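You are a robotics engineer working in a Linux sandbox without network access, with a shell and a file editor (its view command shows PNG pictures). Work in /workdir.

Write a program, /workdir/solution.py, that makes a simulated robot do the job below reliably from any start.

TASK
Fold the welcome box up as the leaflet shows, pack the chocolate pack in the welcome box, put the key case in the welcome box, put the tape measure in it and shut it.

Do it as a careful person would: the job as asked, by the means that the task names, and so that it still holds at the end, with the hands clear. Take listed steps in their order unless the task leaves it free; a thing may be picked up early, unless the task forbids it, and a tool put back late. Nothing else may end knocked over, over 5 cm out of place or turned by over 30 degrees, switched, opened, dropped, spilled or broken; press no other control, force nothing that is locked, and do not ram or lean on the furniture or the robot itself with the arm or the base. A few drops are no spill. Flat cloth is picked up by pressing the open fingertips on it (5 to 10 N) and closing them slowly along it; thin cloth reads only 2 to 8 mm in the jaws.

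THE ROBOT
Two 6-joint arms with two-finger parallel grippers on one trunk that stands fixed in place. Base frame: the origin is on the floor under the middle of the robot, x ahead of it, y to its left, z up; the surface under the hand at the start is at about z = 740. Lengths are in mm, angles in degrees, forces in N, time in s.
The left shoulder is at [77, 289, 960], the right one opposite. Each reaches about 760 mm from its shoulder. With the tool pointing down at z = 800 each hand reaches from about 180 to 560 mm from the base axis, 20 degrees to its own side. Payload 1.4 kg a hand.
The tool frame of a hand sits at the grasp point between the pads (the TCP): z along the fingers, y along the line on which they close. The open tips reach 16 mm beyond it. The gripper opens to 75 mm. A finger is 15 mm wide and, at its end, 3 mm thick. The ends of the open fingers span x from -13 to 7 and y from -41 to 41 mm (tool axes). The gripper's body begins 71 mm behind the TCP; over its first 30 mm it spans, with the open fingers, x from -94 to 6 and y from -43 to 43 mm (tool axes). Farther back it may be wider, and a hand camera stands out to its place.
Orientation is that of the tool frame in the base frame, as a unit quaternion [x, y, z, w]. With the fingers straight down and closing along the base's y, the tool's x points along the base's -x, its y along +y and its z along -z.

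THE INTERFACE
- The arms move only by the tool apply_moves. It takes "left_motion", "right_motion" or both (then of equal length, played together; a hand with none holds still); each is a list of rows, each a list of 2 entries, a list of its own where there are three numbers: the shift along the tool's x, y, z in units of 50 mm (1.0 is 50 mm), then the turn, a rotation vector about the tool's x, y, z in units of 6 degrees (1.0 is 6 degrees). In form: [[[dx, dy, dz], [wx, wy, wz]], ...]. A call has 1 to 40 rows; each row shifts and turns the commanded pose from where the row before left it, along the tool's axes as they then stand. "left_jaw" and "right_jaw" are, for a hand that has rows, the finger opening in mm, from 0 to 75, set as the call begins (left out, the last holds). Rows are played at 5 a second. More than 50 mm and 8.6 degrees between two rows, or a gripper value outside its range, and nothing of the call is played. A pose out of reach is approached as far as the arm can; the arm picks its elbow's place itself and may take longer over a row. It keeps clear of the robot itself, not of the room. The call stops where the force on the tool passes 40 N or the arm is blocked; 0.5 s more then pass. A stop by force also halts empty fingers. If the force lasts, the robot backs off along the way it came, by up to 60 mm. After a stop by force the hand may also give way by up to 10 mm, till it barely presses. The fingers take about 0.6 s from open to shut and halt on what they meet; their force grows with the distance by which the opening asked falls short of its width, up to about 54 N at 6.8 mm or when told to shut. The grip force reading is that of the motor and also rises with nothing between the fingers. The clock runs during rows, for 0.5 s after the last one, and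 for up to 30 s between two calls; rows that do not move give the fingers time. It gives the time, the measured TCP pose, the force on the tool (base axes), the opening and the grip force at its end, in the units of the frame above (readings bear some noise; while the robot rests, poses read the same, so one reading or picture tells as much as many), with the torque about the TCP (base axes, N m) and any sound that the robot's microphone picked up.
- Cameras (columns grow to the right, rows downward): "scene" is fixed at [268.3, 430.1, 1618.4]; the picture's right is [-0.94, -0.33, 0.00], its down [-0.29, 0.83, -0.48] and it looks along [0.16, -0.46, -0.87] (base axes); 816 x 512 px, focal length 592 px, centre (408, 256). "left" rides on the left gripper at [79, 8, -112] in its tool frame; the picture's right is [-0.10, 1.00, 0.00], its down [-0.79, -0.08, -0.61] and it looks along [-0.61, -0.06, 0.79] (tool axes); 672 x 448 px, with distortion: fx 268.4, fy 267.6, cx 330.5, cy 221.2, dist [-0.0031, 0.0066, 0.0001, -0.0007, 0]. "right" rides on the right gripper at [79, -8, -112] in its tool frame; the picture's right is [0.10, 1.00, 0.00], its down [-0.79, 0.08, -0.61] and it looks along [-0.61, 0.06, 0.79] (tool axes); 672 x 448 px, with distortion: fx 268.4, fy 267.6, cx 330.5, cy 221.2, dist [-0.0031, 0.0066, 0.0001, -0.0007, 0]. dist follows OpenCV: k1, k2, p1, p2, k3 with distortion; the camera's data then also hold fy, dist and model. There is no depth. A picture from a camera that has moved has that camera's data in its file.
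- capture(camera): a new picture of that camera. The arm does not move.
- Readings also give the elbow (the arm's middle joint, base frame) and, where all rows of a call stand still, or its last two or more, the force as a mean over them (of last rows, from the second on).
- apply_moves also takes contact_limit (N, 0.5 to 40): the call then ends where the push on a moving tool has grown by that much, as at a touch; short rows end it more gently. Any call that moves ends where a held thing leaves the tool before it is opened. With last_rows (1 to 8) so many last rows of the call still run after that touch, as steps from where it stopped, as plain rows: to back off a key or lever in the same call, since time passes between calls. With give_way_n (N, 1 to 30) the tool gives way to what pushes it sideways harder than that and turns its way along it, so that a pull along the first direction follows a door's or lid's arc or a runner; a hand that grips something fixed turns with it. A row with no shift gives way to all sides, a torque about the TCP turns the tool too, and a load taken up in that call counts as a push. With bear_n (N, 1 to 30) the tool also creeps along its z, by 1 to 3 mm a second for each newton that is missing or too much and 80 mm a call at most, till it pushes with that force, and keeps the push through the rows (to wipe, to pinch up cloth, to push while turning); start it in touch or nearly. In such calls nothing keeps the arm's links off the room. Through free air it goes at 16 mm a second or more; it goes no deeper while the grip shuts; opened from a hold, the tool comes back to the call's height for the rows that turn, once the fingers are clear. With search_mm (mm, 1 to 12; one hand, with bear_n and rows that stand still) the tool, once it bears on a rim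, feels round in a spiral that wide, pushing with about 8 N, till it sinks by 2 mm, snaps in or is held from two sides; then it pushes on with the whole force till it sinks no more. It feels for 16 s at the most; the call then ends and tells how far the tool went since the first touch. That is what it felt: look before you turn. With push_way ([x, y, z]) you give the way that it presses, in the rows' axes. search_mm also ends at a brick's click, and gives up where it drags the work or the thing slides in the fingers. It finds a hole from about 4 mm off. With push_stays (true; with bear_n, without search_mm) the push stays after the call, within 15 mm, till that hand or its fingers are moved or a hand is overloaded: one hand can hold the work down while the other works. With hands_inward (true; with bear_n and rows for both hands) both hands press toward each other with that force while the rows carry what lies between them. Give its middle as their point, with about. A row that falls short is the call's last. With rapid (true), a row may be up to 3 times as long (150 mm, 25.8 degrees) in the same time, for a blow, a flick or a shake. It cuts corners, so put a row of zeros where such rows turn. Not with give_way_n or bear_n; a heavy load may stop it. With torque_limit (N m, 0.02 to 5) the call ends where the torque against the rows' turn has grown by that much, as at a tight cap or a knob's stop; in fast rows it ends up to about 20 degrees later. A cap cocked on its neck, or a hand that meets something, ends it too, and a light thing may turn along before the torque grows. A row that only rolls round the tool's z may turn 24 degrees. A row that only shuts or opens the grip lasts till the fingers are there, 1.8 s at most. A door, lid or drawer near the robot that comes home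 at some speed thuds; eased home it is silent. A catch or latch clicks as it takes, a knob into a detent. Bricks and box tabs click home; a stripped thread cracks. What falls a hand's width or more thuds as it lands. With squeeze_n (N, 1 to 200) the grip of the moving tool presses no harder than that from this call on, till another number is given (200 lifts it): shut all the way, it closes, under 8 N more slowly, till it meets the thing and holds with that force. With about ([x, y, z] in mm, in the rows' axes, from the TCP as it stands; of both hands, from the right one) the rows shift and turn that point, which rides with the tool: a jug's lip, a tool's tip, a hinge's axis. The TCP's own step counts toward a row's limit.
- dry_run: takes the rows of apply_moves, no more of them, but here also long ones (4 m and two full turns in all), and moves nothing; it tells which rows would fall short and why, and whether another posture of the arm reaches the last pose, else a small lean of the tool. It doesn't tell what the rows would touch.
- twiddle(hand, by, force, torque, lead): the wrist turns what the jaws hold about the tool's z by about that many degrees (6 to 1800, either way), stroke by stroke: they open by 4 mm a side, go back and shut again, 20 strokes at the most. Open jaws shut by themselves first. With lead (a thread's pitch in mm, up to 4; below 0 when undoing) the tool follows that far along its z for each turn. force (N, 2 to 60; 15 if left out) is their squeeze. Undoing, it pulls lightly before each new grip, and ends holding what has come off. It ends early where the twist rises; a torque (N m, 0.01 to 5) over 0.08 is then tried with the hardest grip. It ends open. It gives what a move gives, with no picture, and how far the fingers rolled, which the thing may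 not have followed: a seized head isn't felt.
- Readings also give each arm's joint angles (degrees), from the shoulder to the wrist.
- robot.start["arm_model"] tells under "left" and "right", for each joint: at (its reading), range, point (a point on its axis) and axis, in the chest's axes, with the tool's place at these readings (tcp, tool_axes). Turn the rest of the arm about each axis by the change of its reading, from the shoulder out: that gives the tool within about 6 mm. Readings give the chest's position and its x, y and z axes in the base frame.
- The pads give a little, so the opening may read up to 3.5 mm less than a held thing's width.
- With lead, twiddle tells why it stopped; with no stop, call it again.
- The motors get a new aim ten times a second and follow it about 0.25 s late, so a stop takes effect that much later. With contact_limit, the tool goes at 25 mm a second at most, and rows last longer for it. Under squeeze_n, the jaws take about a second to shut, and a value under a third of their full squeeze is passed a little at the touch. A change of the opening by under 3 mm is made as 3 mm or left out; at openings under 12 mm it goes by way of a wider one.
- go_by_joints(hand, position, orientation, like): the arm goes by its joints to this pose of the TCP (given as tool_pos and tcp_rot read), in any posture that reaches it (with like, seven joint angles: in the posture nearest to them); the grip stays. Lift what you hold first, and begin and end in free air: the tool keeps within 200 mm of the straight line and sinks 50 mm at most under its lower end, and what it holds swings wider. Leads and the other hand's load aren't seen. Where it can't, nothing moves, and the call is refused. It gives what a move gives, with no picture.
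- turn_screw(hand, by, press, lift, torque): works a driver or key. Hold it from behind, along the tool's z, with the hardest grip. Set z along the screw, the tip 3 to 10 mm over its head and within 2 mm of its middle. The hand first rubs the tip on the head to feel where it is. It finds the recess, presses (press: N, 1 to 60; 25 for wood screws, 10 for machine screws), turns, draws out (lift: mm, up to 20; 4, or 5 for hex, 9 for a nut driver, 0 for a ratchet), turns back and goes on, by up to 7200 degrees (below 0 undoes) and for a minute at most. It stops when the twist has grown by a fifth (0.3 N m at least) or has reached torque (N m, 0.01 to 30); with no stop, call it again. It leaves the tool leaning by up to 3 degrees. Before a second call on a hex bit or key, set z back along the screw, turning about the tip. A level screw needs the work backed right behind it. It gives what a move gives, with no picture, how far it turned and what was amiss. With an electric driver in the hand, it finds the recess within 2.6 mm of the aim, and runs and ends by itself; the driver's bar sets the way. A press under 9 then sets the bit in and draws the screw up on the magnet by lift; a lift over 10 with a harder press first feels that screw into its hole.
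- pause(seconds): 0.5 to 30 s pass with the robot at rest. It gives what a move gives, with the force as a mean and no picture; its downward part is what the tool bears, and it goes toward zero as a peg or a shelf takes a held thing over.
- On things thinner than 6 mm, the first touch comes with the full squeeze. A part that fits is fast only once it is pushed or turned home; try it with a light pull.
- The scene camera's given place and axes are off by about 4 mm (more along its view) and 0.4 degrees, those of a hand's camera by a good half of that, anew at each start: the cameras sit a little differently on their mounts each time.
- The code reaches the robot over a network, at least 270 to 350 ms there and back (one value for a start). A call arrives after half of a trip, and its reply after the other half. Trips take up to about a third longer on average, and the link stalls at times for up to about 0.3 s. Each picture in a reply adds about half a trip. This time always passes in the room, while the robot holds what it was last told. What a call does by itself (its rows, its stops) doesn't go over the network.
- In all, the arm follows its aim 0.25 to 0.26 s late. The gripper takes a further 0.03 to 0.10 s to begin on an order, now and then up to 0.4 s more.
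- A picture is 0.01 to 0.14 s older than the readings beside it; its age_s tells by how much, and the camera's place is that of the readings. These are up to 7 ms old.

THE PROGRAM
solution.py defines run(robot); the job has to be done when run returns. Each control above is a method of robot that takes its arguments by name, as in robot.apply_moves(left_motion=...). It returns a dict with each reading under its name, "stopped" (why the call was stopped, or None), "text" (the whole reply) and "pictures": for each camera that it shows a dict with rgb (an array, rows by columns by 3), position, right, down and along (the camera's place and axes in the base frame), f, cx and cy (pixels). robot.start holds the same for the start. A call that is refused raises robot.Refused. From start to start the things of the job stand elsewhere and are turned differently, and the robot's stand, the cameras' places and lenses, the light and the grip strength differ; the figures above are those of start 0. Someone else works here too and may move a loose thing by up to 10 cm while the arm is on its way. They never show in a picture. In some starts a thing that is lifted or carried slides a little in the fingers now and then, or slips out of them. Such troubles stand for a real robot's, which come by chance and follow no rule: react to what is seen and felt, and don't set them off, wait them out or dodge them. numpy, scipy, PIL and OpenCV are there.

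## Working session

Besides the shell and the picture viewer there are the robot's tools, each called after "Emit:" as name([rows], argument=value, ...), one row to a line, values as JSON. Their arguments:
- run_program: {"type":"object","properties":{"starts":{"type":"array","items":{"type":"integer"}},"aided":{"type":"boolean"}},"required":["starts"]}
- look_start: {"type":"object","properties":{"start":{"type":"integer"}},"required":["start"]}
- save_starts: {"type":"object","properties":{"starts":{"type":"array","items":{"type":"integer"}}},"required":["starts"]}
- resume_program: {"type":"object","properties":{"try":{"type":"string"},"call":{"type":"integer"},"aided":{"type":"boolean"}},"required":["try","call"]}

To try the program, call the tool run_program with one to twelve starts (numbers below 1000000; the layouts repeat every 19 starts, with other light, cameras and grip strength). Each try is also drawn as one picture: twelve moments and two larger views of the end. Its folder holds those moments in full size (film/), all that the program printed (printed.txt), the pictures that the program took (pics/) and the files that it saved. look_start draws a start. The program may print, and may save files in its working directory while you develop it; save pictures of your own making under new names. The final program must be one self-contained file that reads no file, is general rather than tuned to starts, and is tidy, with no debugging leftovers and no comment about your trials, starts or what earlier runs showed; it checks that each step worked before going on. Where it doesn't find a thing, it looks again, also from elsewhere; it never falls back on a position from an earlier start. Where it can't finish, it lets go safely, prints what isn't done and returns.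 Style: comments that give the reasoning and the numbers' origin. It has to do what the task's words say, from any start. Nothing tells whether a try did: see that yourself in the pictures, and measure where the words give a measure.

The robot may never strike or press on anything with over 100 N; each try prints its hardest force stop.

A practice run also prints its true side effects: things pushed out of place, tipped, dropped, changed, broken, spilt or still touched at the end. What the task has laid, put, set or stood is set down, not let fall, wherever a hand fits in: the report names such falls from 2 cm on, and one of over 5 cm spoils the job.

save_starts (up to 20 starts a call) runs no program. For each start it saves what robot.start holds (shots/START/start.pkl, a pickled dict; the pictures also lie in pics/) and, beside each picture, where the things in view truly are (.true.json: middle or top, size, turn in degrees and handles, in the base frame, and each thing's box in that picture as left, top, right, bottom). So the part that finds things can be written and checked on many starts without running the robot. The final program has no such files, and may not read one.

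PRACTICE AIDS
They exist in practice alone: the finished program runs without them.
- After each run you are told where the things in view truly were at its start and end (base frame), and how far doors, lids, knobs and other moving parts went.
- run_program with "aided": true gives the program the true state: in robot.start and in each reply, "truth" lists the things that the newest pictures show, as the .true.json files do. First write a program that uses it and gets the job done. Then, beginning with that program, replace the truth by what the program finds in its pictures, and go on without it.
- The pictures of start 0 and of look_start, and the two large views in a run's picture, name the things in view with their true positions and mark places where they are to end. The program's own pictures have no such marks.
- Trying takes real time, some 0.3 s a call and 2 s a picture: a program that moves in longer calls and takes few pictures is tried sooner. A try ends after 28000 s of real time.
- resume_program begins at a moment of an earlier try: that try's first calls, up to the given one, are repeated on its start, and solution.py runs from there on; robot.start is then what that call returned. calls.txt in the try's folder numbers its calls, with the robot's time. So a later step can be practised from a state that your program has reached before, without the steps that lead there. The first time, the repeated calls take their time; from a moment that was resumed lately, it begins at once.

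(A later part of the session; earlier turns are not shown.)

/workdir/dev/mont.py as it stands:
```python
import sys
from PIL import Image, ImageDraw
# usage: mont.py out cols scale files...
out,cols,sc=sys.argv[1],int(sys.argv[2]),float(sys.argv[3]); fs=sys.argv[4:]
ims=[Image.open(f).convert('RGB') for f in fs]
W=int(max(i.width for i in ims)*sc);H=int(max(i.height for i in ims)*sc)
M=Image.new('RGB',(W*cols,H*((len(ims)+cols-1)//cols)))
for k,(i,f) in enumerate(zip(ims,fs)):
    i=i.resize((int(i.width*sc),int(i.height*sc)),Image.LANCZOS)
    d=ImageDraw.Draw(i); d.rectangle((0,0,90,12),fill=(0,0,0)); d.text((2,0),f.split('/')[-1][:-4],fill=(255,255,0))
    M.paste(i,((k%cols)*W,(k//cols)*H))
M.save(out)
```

```bash
cd /workdir; ls; ls dev dev/p; ls runs | tail -20; wc -l dev/p/* dev/*.py; cat dev/build.sh dev/last.sh dev/lid.sh
```

```text
__pycache__
dev
pics
runs
shots
solution.py
start0
dev:
arc.py
build.sh
clear.py
dbg.py
dry.py
e1.py
e10.py
e11.py
e12.py
e13.py
e14.py
e15.py
e16.py
e17.py
e18.py
e19.py
e2.py
e20.py
e21.py
e22.py
e23.py
e3.py
e4.py
e5.py
e6.py
e7.py
e8.py
e9.py
kin.py
last.sh
lib0.py
lid.sh
mont.py
p
rect.py
t1.py
t10.py
t11.py
t12.py
t13.py
t14.py
t15.py
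t2.py
t3.py
t4.py
t5.py
t6.py
t7.py
t8.py
t9.py
vis0.py

dev/p:
10_geom.py
20_arm.py
30_blank.py
40_vision.py
45_fingers.py
50_rig.py
60_survey.py
70_slide.py
75_across.py
028_start2
029_start2
030_start2
031_start2
032_start2
033_start2
034_start2
035_start2
036_start2
037_start2
038_start2
039_start2
040_start2
041_start2
042_start2
043_start2
044_start2
045_start2
046_start2
047_start2
    90 dev/p/10_geom.py
   116 dev/p/20_arm.py
    72 dev/p/30_blank.py
   126 dev/p/40_vision.py
    29 dev/p/45_fingers.py
   252 dev/p/50_rig.py
    48 dev/p/60_survey.py
    51 dev/p/70_slide.py
    67 dev/p/75_across.py
    63 dev/arc.py
    64 dev/clear.py
    60 dev/dbg.py
    34 dev/dry.py
    19 dev/e1.py
    16 dev/e10.py
    46 dev/e11.py
    39 dev/e12.py
    42 dev/e13.py
    48 dev/e14.py
    66 dev/e15.py
    73 dev/e16.py
    81 dev/e17.py
    77 dev/e18.py
    81 dev/e19.py
    19 dev/e2.py
   107 dev/e20.py
   104 dev/e21.py
   109 dev/e22.py
   104 dev/e23.py
    28 dev/e3.py
     9 dev/e4.py
    25 dev/e5.py
    16 dev/e6.py
     6 dev/e7.py
    17 dev/e8.py
    28 dev/e9.py
    26 dev/kin.py
    35 dev/lib0.py
    12 dev/mont.py
    21 dev/rect.py
    12 dev/t1.py
    11 dev/t10.py
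    10 dev/t11.py
    30 dev/t12.py
    16 dev/t13.py
    16 dev/t14.py
    15 dev/t15.py
    10 dev/t2.py
    19 dev/t3.py
    17 dev/t4.py
    23 dev/t5.py
    18 dev/t6.py
     7 dev/t7.py
    20 dev/t8.py
    12 dev/t9.py
    42 dev/vis0.py
  2604 total
#!/bin/bash
# build.sh experiment.py [checkpoint.pkl]
cd /workdir
cat dev/p/*.py dev/dbg.py $1 > solution.py
if [ -n "$2" ]; then echo "CKPT='$(base64 -w0 $2)'" >> solution.py; python3 -c "import pickle;print('resume at call',pickle.load(open('$2','rb'))['n'])"; fi
python3 -m py_compile solution.py
#!/bin/bash
# last.sh [cols scale [pattern]] : log and pictures of the newest run
cd /workdir; d=$(ls -td runs/*/ | head -1); echo $d $(date +%H:%M)
grep -v "^\(left\|right\) [0-9]" $d/log.txt | cut -c1-220; tail -n 5 $d/printed.txt
f=$(ls $d/s[0-9]*${3}*.png 2>/dev/null); [ -n "$f" ] && python3 dev/mont.py /tmp/a.png ${1:-3} ${2:-0.7} $f
#!/bin/bash
/workdir/dev/last.sh "$@" | sed 's/ \(Lfe\|Lbe\|Rfe\|Rbe\|Lo\|Ro\|Lt\|Rt\|Li\|Ri\)=[0-9]*//g; s/ [FB]=\(88\|89\|90\)//g'
```

```bash
cd /workdir; cat dev/p/10_geom* dev/p/20_arm* dev/p/30_blank*
```

```text
import re

import cv2
import numpy as np
from scipy import ndimage
from scipy.optimize import least_squares
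from scipy.spatial.transform import Rotation

HANDS = ("left", "right")
SIDE = {"left": 1, "right": -1}
OTHER = {"left": "right", "right": "left"}
TABLE = 740.0   # height of the table; the calibration ties both arms to this plane
CARD = 2.7      # thickness of the card
TIP = np.array([-0.5, 0.0, 15.5])   # the middle of the shut fingertips' end, in the tool frame
UP = np.array([0.0, 0.0, 1.0])


class GiveUp(Exception):
    """A step could not be done; the text says what is left undone."""


# ---------------------------------------------------------------- poses as 4 x 4 matrices

def pose(position=(0, 0, 0), rotation=None):
    T = np.eye(4)
    T[:3, 3] = position
    if rotation is not None:
        T[:3, :3] = rotation
    return T


def turn(vector):
    """The rotation matrix of a rotation vector in degrees."""
    v = np.radians(np.asarray(vector, float))
    angle = np.sqrt(v @ v)
    if angle < 1e-12:
        return np.eye(3)
    x, y, z = v / angle
    K = np.array([[0, -z, y], [z, 0, -x], [-y, x, 0]])
    return np.eye(3) + np.sin(angle) * K + (1 - np.cos(angle)) * K @ K


def turn_of(R):
    """The rotation vector, in degrees, of a rotation matrix."""
    return np.degrees(cv2.Rodrigues(np.ascontiguousarray(R))[0].ravel()) if np.trace(R) < 2.9 else \
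        np.degrees(np.array([R[2, 1] - R[1, 2], R[0, 2] - R[2, 0], R[1, 0] - R[0, 1]]) * (9 - np.trace(R)) / 12)


def inv(T):
    return pose(-T[:3, :3].T @ T[:3, 3], T[:3, :3].T)


def carry(T, points):
    return np.asarray(points, float) @ T[:3, :3].T + T[:3, 3]


def small(six):
    """A pose from three shifts and a rotation vector."""
    return pose(six[:3], turn(six[3:]))


def gap(A, B):
    """B as seen from A, as three shifts and a rotation vector."""
    D = inv(A) @ B
    return np.r_[D[:3, 3], turn_of(D[:3, :3])]


def between(A, B, t):
    return A @ small(t * gap(A, B))


def unit(v):
    v = np.asarray(v, float)
    return v / np.linalg.norm(v)


def sind(angle):
    return np.sin(np.radians(angle))


def cosd(angle):
    return np.cos(np.radians(angle))


DOWN = np.diag([-1.0, 1.0, -1.0])


def attitude(yaw=0.0, pitch=0.0, roll=0.0):
    """A hand that faces `yaw`, its fingers swung from straight down by `pitch` to its front and `roll` to its left."""
    return turn([0, 0, yaw]) @ turn([roll, 0, 0]) @ turn([0, -pitch, 0]) @ DOWN


# ---------------------------------------------------------------- the arms and their hidden errors

JOINTS = [0, 1, 3, 4, 5, 6]     # the third of the seven listed joints is a fixed dummy
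# What a joint lags behind its aim through friction (degrees), as measured in free moves.
JOINT_LAG = np.array([0.08, 0.40, 0.40, 0.28, 0.24, 0.22])
# How far a joint gives per N m (degrees); the readings' torque against the lag shows 80 and 10 N m per radian.
JOINT_GIVE = np.degrees(1 / np.array([80, 80, 80, 10, 10, 10]))
# Spread of an arm's hidden errors: joint zeros, mount of the arm, mount of the hand, sag per N m.
ARM_SPREAD = np.r_[[1.2, 2.5, 2.5, 2.5, 1.5, 2.5], [5] * 3, [0.7] * 3, [2] * 3, [0.5] * 3, [0.01, 0.15, 0.2, 0.6, 0.6, 0.6]]
ARM_STATES = len(ARM_SPREAD)


class Arm:
    """Kinematics of one arm. `errors` turn what the motors read into where the hand truly is."""

    def __init__(self, model, chest):
        self.zero = np.array(model["at"])[JOINTS]
        self.limits = np.array(model["range"])[JOINTS]
        self.points = carry(chest, np.array(model["point"])[JOINTS])
        self.axes = np.array([unit(chest[:3, :3] @ a) for a in np.array(model["axis"])[JOINTS]])
        self.tool = chest @ pose(model["tcp"], Rotation.from_matrix(np.array(model["tool_axes"]).T).as_matrix())

    def forward(self, q):
        """The tool's pose and each joint's point and axis."""
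        R, t, points, axes = np.eye(3), np.zeros(3), [], []
        for point, axis, angle in zip(self.points, self.axes, q - self.zero):
            points.append(R @ point + t)
            axes.append(R @ axis)
            step = turn(axis * angle)
            t, R = t + R @ (point - step @ point), R @ step
        return pose(t, R) @ self.tool, np.array(points), np.array(axes)

    def inverse(self, T, q):
        """Joint angles for a pose, starting from q, and their distance from the nearest stop (below 0: out of reach)."""
        q = np.array(q, float)
        for _ in range(40):
            now, points, axes = self.forward(q)
            miss = np.r_[T[:3, 3] - now[:3, 3], 200 * np.radians(turn_of(T[:3, :3] @ now[:3, :3].T))]
            if miss @ miss < 4e-4:
                return q, min((q - self.limits[:, 0]).min(), (self.limits[:, 1] - q).min())
            J = np.vstack([np.cross(axes, now[:3, 3] - points).T, 200 * axes.T])
            step = np.degrees(np.linalg.solve(J.T @ J + 4 * np.eye(6), J.T @ miss))
            q += step * min(1, 20 / abs(step).max())
            q[5] = (q[5] + 180) % 360 - 180
        return q, -99.0

    def giving(self, q):
        """How far the command must lead each joint (degrees) per newton that the fingertips push along x, y and z."""
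        T, points, axes = self.forward(q)
        return JOINT_GIVE[:, None] * np.cross(axes, carry(T, TIP) - points) / 1000

    def weight(self, q):
        """Rough torque of the arm's own weight at each joint (N m), from guessed link masses."""
        T, p, axes = self.forward(q)
        masses = np.array([0, 1.4, 1.0, 0.45, 0.4, 0.7])
        middles = np.array([p[0], (p[1] + p[2]) / 2, (p[2] + p[3]) / 2, p[4], p[5], 0.8 * p[5] + 0.2 * T[:3, 3]])
        levers = np.array([masses[i:] @ (middles[i:] - p[i]) for i in range(6)])
        return (np.cross(levers, [0, 0, -9.81e-3]) * axes).sum(1)

    def mount(self, errors):
        return pose(self.points[0]) @ small(errors[6:12]) @ pose(-self.points[0])

    def true_pose(self, q, errors, weight=None):
        weight = self.weight(q) if weight is None else weight
        return self.mount(errors) @ self.forward(q + errors[:6] + errors[18:] * weight)[0] @ small(errors[12:18])

    def aim(self, T, q, errors):
        """The motor angles that truly bring the hand to T, and their distance from the stops."""
        bent, reach = self.inverse(inv(self.mount(errors)) @ T @ inv(small(errors[12:18])), q + errors[:6])
        q = bent - errors[:6]
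        q = q - errors[18:] * self.weight(q)
        return q, -99.0 if reach == -99.0 else min((q - self.limits[:, 0]).min(), (self.limits[:, 1] - q).min())


class Belief:
    """A Kalman filter over both arms' hidden errors, the scene camera's error and the box's place."""

    PART = {"left": slice(0, ARM_STATES), "right": slice(ARM_STATES, 2 * ARM_STATES),
            "scene": slice(2 * ARM_STATES, 2 * ARM_STATES + 6), "box": slice(2 * ARM_STATES + 6, 2 * ARM_STATES + 9)}

    def __init__(self):
        spread = np.r_[ARM_SPREAD, ARM_SPREAD, [4, 4, 6, 0.4, 0.4, 0.4], [30, 30, 10]]
        self.mean = np.zeros(len(spread))
        self.cov = np.diag(spread ** 2)

    def box(self, mean=None):
        """The box's frame: origin on the table under the middle of its floor, x to its back wall, y to its left."""
        x, y, yaw = (self.mean if mean is None else mean)[self.PART["box"]]
        return pose([x, y, TABLE], turn([0, 0, yaw]))

    def box_moved(self, shift, angle, to=None):
        """Forget the box's place by so many mm and degrees; `to` is where it is thought to be now."""
        part = self.PART["box"]
        self.cov[part, part] += np.diag([shift, shift, angle]) ** 2.0
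        if to is not None:
            self.mean[part] = to

    def linear(self, predict, parts):
        """A predicted pose and how it changes with the states of the named parts."""
        T = predict(self.mean)
        H = np.zeros((6, len(self.mean)))
        for part in parts:
            for i in range(self.PART[part].start, self.PART[part].stop):
                nudged = self.mean.copy()
                nudged[i] += 0.05
                H[:, i] = gap(T, predict(nudged)) / 0.05
        return T, H

    def learn(self, H, prior, change, posterior):
        """Take over a fit that moved a predicted pose by `change` and shrank its covariance to `posterior`."""
        gain = self.cov @ H.T @ np.linalg.inv(prior)
        self.mean = self.mean + gain @ change
        self.cov = self.cov - gain @ (prior - posterior) @ gain.T
        self.cov = (self.cov + self.cov.T) / 2


# ---------------------------------------------------------------- the box's panels

# Each panel of the blank: its parent, a point and the direction of its crease (turning about it folds the panel up),
# and its outline, all in the box's frame with the blank flat. Measured from rectified pictures and fitted to 0.3 mm.
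# An outline point marked True begins a cut edge that shows against the table.
def _left_panels():
    return {
        "front ear": ("front", (0, 100), (1, 0), [(-62.5, 100, False), (-62.5, 154.7, True), (-110, 154.7, True),
                                                  (-122.7, 131, True), (-125.9, 100, False)]),
        "back ear": ("back", (0, 100), (1, 0), [(125.9, 100, True), (122.7, 131, True), (110, 154.7, True),
                                                (62.5, 154.7, False), (62.5, 100, False)]),
        "outer": ("floor", (0, 103), (1, 0), [(60, 103, False), (60, 157, True), (60, 172.5, False), (-60, 172.5, True),
                                              (-60, 157, False), (-60, 103, False)]),
        "top": ("outer", (0, 172.5), (1, 0), [(56, 172.5, False), (56, 179.2, False), (-56, 179.2, False),
                                              (-56, 172.5, False)]),
        "inner": ("top", (0, 179.2), (1, 0), [(55.6, 179.2, True), (53, 245.5, True), (42, 245.5, False), (20, 245.5, True),
                                              (-20, 245.5, False), (-42, 245.5, True), (-53, 245.5, True),
                                              (-55.6, 179.2, False)]),
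        "wing": ("lid", (0, 92.5), (1, 0), [(235.3, 92.5, True), (214.4, 152.1, True), (177.4, 152.1, True),
                                            (166, 143.4, True), (155, 134.6, True), (140.2, 119, True), (132.5, 104, False),
                                            (131, 92.5, False)]),
    }


PANELS = {
    "floor": (None, None, None, [(59.3, -103, False), (59.3, 103, False), (-59.3, 103, False), (-59.3, -103, False)]),
    "front": ("floor", (-59.3, 0), (0, 1), [(-59.3, -100, False), (-59.3, 100, False), (-127.5, 100, True), (-127.5, 11, False),
                                            (-118, 5, False), (-118, -5, False), (-127.5, -11, True), (-127.5, -100, False)]),
    "back": ("floor", (59.3, 0), (0, -1), [(127.8, -100, False), (127.8, 100, False), (59.3, 100, False), (59.3, -100, False)]),
    "lid": ("back", (127.8, 0), (0, -1), [(241.5, -92.5, False), (241.5, 92.5, False), (127.8, 92.5, False),
                                          (127.8, -92.5, False)]),
    "tuck": ("lid", (241.5, 0), (0, -1), [(241.5, -87.6, True), (282.4, -87.6, True), (291, -86, True), (298, -81.4, True),
                                          (302.7, -74.4, True), (304.5, -66, True), (304.5, 66, True), (302.7, 74.4, True),
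                                          (298, 81.4, True), (291, 86, True), (282.4, 87.6, True), (241.5, 87.6, False)]),
}
for _name, (_parent, _point, _axis, _line) in _left_panels().items():
    _own = _parent in ("outer", "top")
    PANELS["left " + _name] = ("left " * _own + _parent, _point, _axis, _line)
    # Mirrored and run through backwards, so that every outline goes anticlockwise.
    PANELS["right " + _name] = ("right " * _own + _parent, (0, -_point[1]), (-1, 0),
                                [(x, -y, _line[i - 1][2]) for i, (x, y, _) in reversed(list(enumerate(_line)))])


def panel_poses(angles):
    """Where each panel lies in the box's frame when the creases stand at `angles` (degrees, 0 if not named)."""
    poses = {}
    for name, (parent, point, axis, _) in PANELS.items():
        if parent is None:
            poses[name] = np.eye(4)
        else:
            hinge = np.array([*point, CARD / 2])
            R = turn(np.array([*axis, 0.0]) * angles.get(name, 0.0))
            poses[name] = poses[parent] @ pose(hinge - R @ hinge, R)
    return poses


def edge_points(names, step=5.0, every=False):
    """Points on the panels' cut edges (on all edges with `every`), the outward direction at each and its panel."""
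    points, outward, owners = [], [], []
    for name in names:
        line = PANELS[name][3]
        for a, b in zip(line, line[1:] + line[:1]):
            if a[2] or every:
                along = np.array([b[0] - a[0], b[1] - a[1], 0.0])
                count = max(1, int(np.linalg.norm(along) / step))
                for t in (np.arange(count) + 0.5) / count:
                    points.append(np.array([a[0], a[1], CARD]) + t * along)
                    outward.append(unit([along[1], -along[0], 0]))
                    owners.append(name)
    return np.array(points), np.array(outward), np.array(owners)
```

```bash
cd /workdir; cat dev/p/45_fingers* dev/p/50_rig*
```

```text
def fit_fingers(picture):
    """How far a hand's camera sits from its nominal mount, from the outline of its open fingers; None if unclear."""
    mount = CAMERA_MOUNT[picture.name]
    ends = np.array([np.array([a, b]) * [1, side, 1] for a, b in FINGER_OUTLINE for side in (1, -1)])
    shares = np.linspace(0.15, 0.85, 8)[:, None, None]
    points = (ends[:, 0] + shares * (ends[:, 1] - ends[:, 0])).reshape(-1, 3)
    ahead = (ends[:, 0] + (shares + 0.05) * (ends[:, 1] - ends[:, 0])).reshape(-1, 3)

    def pixels(shift, places=points):
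        return picture.pixels(carry(inv(pose(shift) @ mount), places))

    tangent = pixels(np.zeros(3), ahead) - pixels(np.zeros(3))
    across = tangent[:, ::-1] * [1, -1] / np.linalg.norm(tangent, axis=1, keepdims=True)
    offsets = np.arange(-32, 32.1, 0.25)
    colours = picture.sample(picture.rgb, pixels(np.zeros(3))[:, None] + offsets[None, :, None] * across[:, None])
    sharp = np.linalg.norm(np.gradient(colours, axis=1), axis=2)
    sharp /= sharp.max(1, keepdims=True) + 2
    # Search the mount's tolerance for the shift that lays the most outline on sharp edges: coarse, then fine.
    shift, rows = np.zeros(3), np.arange(len(points))
    for step in (1.0, 0.25, 0.06):
        grid = np.stack(np.meshgrid(*[np.arange(-7, 8) * step] * 3), -1).reshape(-1, 3)
        base = ((pixels(shift) - pixels(np.zeros(3))) * across).sum(1)
        J = np.stack([((pixels(shift + e) - pixels(shift)) * across).sum(1) for e in np.eye(3)])
        index = np.clip(np.round((base + grid @ J + 32) * 4).astype(int), 0, len(offsets) - 1)
        score = ndimage.gaussian_filter1d(sharp, 4 * step + 1, axis=1)[rows, index].mean(1)
        shift = shift + grid[score.argmax()]
    return shift if score.max() > 0.45 else None


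# ---------------------------------------------------------------- moving the hands by their true poses

ROW_TIME = 0.2


def tip_at(point, rotation, on_tool=TIP):
    """The tool pose that puts a point of the tool on `point`."""
    return pose(np.asarray(point, float) - rotation @ on_tool, rotation)


class Rig:
    """Both arms and the cameras. Poses are true ones; the hidden errors and the joints' friction are made up for."""

    def __init__(self, robot):
        self.robot, self.reply = robot, robot.start
        axes = Rotation.from_matrix(np.array(self.reply["chest axes"]).T).as_matrix()
        self.arms = {h: Arm(self.reply["arm_model"][h], pose(self.reply["chest position"], axes)) for h in HANDS}
        self.belief = Belief()
        self.camera = dict(CAMERA_MOUNT)
        self.wanted, self.lead, self.command, self.goal, self.push = {}, {}, {}, {}, {}
        self.clicks, self.astray = 0, True
        self.regain()

    def errors(self, hand, mean=None):
        return (self.belief.mean if mean is None else mean)[Belief.PART[hand]]

    def read_pose(self, hand):
        return pose(self.reply[hand + "_tool_pos"], Rotation.from_quat(self.reply[hand + "_tcp_rot"]).as_matrix())

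    def joints(self, hand, read=None):
        """Motor angles, from the tool's pose because that reads finer than the angles do."""
        listed = np.array(self.reply[hand + "_joint angles"])[JOINTS]
        return self.arms[hand].inverse(self.read_pose(hand) if read is None else read, listed)[0]

    def where(self, hand):
        return self.arms[hand].true_pose(self.joints(hand), self.errors(hand))

    def force(self, hand):
        return np.array(self.reply[hand + "_force"], float)

    def width(self, hand):
        return self.reply[hand + "_grip_width"]

    def take_over(self, hand):
        """Rows are steps from the commanded pose, which no reading tells: set it to where the hand is."""
        try:
            self.reply = self.robot.go_by_joints(hand=hand, position=list(self.reply[hand + "_tool_pos"]),
                                                 orientation=list(self.reply[hand + "_tcp_rot"]),
                                                 like=list(self.reply[hand + "_joint angles"]))
        except self.robot.Refused:
            pass
        self.rest(hand)

    def rest(self, hand):
        self.command[hand], self.wanted[hand] = self.read_pose(hand), self.joints(hand)
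        self.lead[hand], self.goal[hand], self.push[hand] = np.zeros(6), self.where(hand), np.zeros(3)

    def tip(self, hand):
        return carry(self.where(hand), TIP)

    def load(self, hand):
        """The force that the fingertips put on what they touch, from how far the joints lag their command."""
        q = self.joints(hand)
        lag = self.arms[hand].inverse(self.command[hand], q)[0] - q - self.lead[hand]
        return np.linalg.lstsq(self.arms[hand].giving(q) / JOINT_LAG[:, None], lag / JOINT_LAG, rcond=None)[0]

    def reach(self, hand, poses):
        """The least distance of any joint from its stop over these poses (degrees; below 0: out of reach)."""
        q, least = self.wanted[hand], np.inf
        for T in poses:
            q, room = self.arms[hand].aim(T, q, self.errors(hand))
            least = min(least, room)
            if room < 0:
                break
        return least

    def eased(self, hand, T, room=6.0):
        """The pose with its tips swung away from the shoulder just far enough to keep every joint `room` from its stop."""
        tip = carry(T, TIP)
        axis = unit(np.cross(tip - self.arms[hand].points[0], UP))
        for angle in range(0, 61, 4):
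            swung = tip_at(tip, turn(angle * axis) @ T[:3, :3])
            if self.posture(hand, swung)[1] > room:
                return swung
        return T

    def posture(self, hand, T):
        """Motor angles for a pose, found from the rest posture turned toward it, and their distance from the stops."""
        arm = self.arms[hand]
        was, now = arm.tool[:3, 3] - arm.points[0], T[:3, 3] - arm.points[0]
        q = arm.zero + [np.degrees(np.arctan2(np.cross(was, now) @ arm.axes[0], was[:2] @ now[:2])), 20, -10, -30, 0, 0]
        seed, _, axes = arm.forward(q)
        roll = turn_of(T[:3, :3] @ seed[:3, :3].T) @ axes[5]
        return arm.aim(T, q + [0, 0, 0, 0, 0, roll], self.errors(hand))

    def way(self, hand, T, start=None):
        """Poses up to T with the tips on a straight line and the wrist's joints turning evenly, clear of their stops."""
        start = self.goal[hand] if start is None else start
        first, last = self.posture(hand, start)[0], self.posture(hand, T)[0]
        poses = []
        for t in np.linspace(0, 1, 7)[1:-1]:
            even = self.arms[hand].true_pose(first + t * (last - first), self.errors(hand))
            straight = tip_at((1 - t) * carry(start, TIP) + t * carry(T, TIP), even[:3, :3])
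            poses.append(self.eased(hand, straight, 3))
        return poses + [T]

    def _aim(self, hand, q):
        """The pose to command for motor angles q: they need a lead for the joints' friction and for the push."""
        arm = self.arms[hand]
        self.wanted[hand] = q
        return arm.forward(q + self.lead[hand] + arm.giving(q) @ self.push[hand])[0]

    def _play(self, aims, jaws, holding=False, **options):
        """Play lists of commanded poses. Gives False if a force, or the loss of what a hand is `holding`, stopped them."""
        count = max(len(a) for a in aims.values())
        moving, stops = {*aims, *jaws}, 0
        aims = {h: aims.get(h, [self.command[h]] * count) for h in HANDS}
        done = 0
        while done < count:
            rows, ends = {h: [] for h in HANDS}, []
            while done + len(ends) < count and len(rows["left"]) < 32:
                starts, goals = dict(self.command), {h: aims[h][done + len(ends)] for h in HANDS}
                gaps = np.array([gap(starts[h], goals[h]) for h in HANDS])
                # A row may shift by 50 mm and turn by 8.6 degrees.
                parts = int(max(np.linalg.norm(gaps[:, :3], axis=1).max() / 45, np.linalg.norm(gaps[:, 3:], axis=1).max() / 8)) + 1
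                for hand in HANDS:
                    for part in range(parts):
                        T = between(starts[hand], goals[hand], (part + 1) / parts)
                        step, self.command[hand] = gap(self.command[hand], T), T
                        rows[hand].append([(step[:3] / 50).tolist(), (step[3:] / 6).tolist()])
                ends.append(len(rows["left"]))
            self.hear(self.robot.apply_moves(**{h + "_motion": rows[h] for h in moving},
                                             **{h + "_jaw": float(w) for h, w in jaws.items()}, **options))
            stopped = self.reply["stopped"]
            if "out of reach" in self.reply["text"]:
                self.astray = True
                raise GiveUp("an arm fell short of its pose")
            if not stopped:
                done += len(ends)
                continue
            # Any stop sets both commands to the measured poses. Card that slides between the fingers is taken for
            # a thing lost; that is no reason to end the move.
            self.astray, stops = True, stops + 1
            row = re.search(r"row (\d+)", stopped)
            if "left the tool" not in stopped or holding or stops > 6:
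                for hand in HANDS:
                    self.rest(hand)
                return False
            self.command, moving = {h: self.read_pose(h) for h in HANDS}, set(HANDS)
            done += min(np.searchsorted(ends, int(row.group(1))), len(ends) - 1) if row else len(ends) - 1
        return True

    def hear(self, reply):
        self.reply = reply
        self.clicks += str(reply.get("heard")).count("click")

    def wait(self, seconds):
        self.hear(self.robot.pause(seconds=seconds))

    def regain(self):
        """With both hands in free air, make the commanded poses known again after a stop."""
        if self.astray:
            for hand in HANDS:
                self.take_over(hand)
            self.astray = False

    def move(self, paths, speed=120.0, jaws=None, wait=0, push=None, **options):
        """Take each hand through its poses (lists of equal length, passed together) at `speed` mm/s.

        `push` gives the force that a hand's tips are to exert, for the last pose or for each; it lasts until it is changed.
        Gives False if the call was stopped."""
        jaws, push = jaws or {}, push or {}
        paths = {h: [self.goal[h]] + (list(p) if isinstance(p, list) else [p]) for h, p in paths.items()}
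        legs = max([len(p) for p in paths.values()], default=2 if push else 0)
        paths.update({h: [self.goal[h]] * legs for h in push if h not in paths})
        forces = {}
        for hand in paths:
            asked = np.array(push.get(hand, self.push[hand]), float)
            forces[hand] = np.linspace(self.push[hand], asked, legs) if asked.ndim == 1 else np.vstack([self.push[hand], asked])
        dense = {h: [] for h in paths}
        for leg in range(1, legs):
            gaps = np.array([gap(p[leg - 1], p[leg]) for p in paths.values()])
            shift, angle = np.linalg.norm(gaps[:, :3], axis=1).max(), np.linalg.norm(gaps[:, 3:], axis=1).max()
            rise = max(np.linalg.norm(f[leg] - f[leg - 1]) for f in forces.values())
            # A turn counts as 3 mm a degree. A row may turn 8.6 degrees at most, and each newton turns it by up to 1.5.
            count = int(np.ceil(max(max(shift, 3 * angle) / (speed * ROW_TIME), (angle + 1.5 * rise) / 6.5, 1e-6)))
            for hand, path in paths.items():
                f = forces[hand]
                dense[hand] += [(between(path[leg - 1], path[leg], t), f[leg - 1] + t * (f[leg] - f[leg - 1]))
                                for t in np.arange(1, count + 1) / count]
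        angles = {}
        for hand, stations in dense.items():
            q, angles[hand] = self.wanted[hand], []
            for T, _ in stations:
                q, room = self.arms[hand].aim(T, q, self.errors(hand))
                if room < 0.5:
                    raise GiveUp(f"the {hand} hand cannot reach {np.round(T[:3, 3])} (joints {np.round(q)})")
                angles[hand].append(q)
        aims = {}
        for hand, qs in angles.items():
            aims[hand] = []
            for q, (_, force) in zip(qs, dense[hand]):
                self.lead[hand] = np.clip(self.lead[hand] + 3 * (q - self.wanted[hand]), -JOINT_LAG, JOINT_LAG)
                self.push[hand] = force
                aims[hand].append(self._aim(hand, q))
            self.goal[hand] = paths[hand][-1]
        aims = {h: aims.get(h) or [self.command[h]] for h in {*aims, *jaws}}
        count = max(len(a) for a in aims.values()) + wait
        return self._play({h: (a + a[-1:] * count)[:count] for h, a in aims.items()}, jaws, **options)

    def settle(self, *hands, within=0.8):
        """Nudge free hands until the readings put them on their goals."""
        for _ in range(3):
            off = [h for h in hands if np.linalg.norm(gap(self.goal[h], self.where(h))[:3]) > within]
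            if not off:
                return
            aims = {}
            for hand in off:
                q = self.arms[hand].aim(self.goal[hand], self.wanted[hand], self.errors(hand))[0]
                miss, lead = q - self.joints(hand), self.lead[hand]
                # A joint that must turn back first has to cross its friction band.
                back = (miss * lead < 0) & (abs(miss) > 0.08)
                self.lead[hand] = np.clip(np.where(back, 0.7 * np.sign(miss) * JOINT_LAG, lead + 0.8 * miss), -1.5, 1.5)
                aims[hand] = [self._aim(hand, q)]
            self._play(aims, {})

    def look(self, name):
        return Picture(name, self.robot.capture(camera=name)["pictures"][name])

    def viewpoint(self, picture):
        """A function from the filter's state to the true pose of the camera that took a picture."""
        if picture.name == "scene":
            return lambda mean: picture.given @ small(mean[Belief.PART["scene"]])
        hand, arm = picture.name, self.arms[picture.name]
        q = self.joints(hand, picture.given @ inv(CAMERA_MOUNT[hand]))
        weight = arm.weight(q)
        return lambda mean: arm.true_pose(q, self.errors(hand, mean), weight) @ self.camera[hand]

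    def sight_blank(self, picture, panels=PANELS):
        """Learn from the edges of panels that lie flat. Gives the number of edge points that fit."""
        camera = self.viewpoint(picture)
        T, H = self.belief.linear(lambda mean: inv(self.belief.box(mean)) @ camera(mean), [picture.name, "box"])
        # Play in the joints shifts a hand's camera by about 0.7 mm and 0.15 degrees from picture to picture.
        play = [0.01] * 6 if picture.name == "scene" else [0.7] * 3 + [0.15] * 3
        prior = H @ self.belief.cov @ H.T + np.diag(play) ** 2
        change, cov, count = fit_flat_edges(picture, T, prior, *edge_points(panels)[:2])
        if count >= 25:
            self.belief.learn(H, prior, change, cov)
        self.last_fit = change
        return count
```

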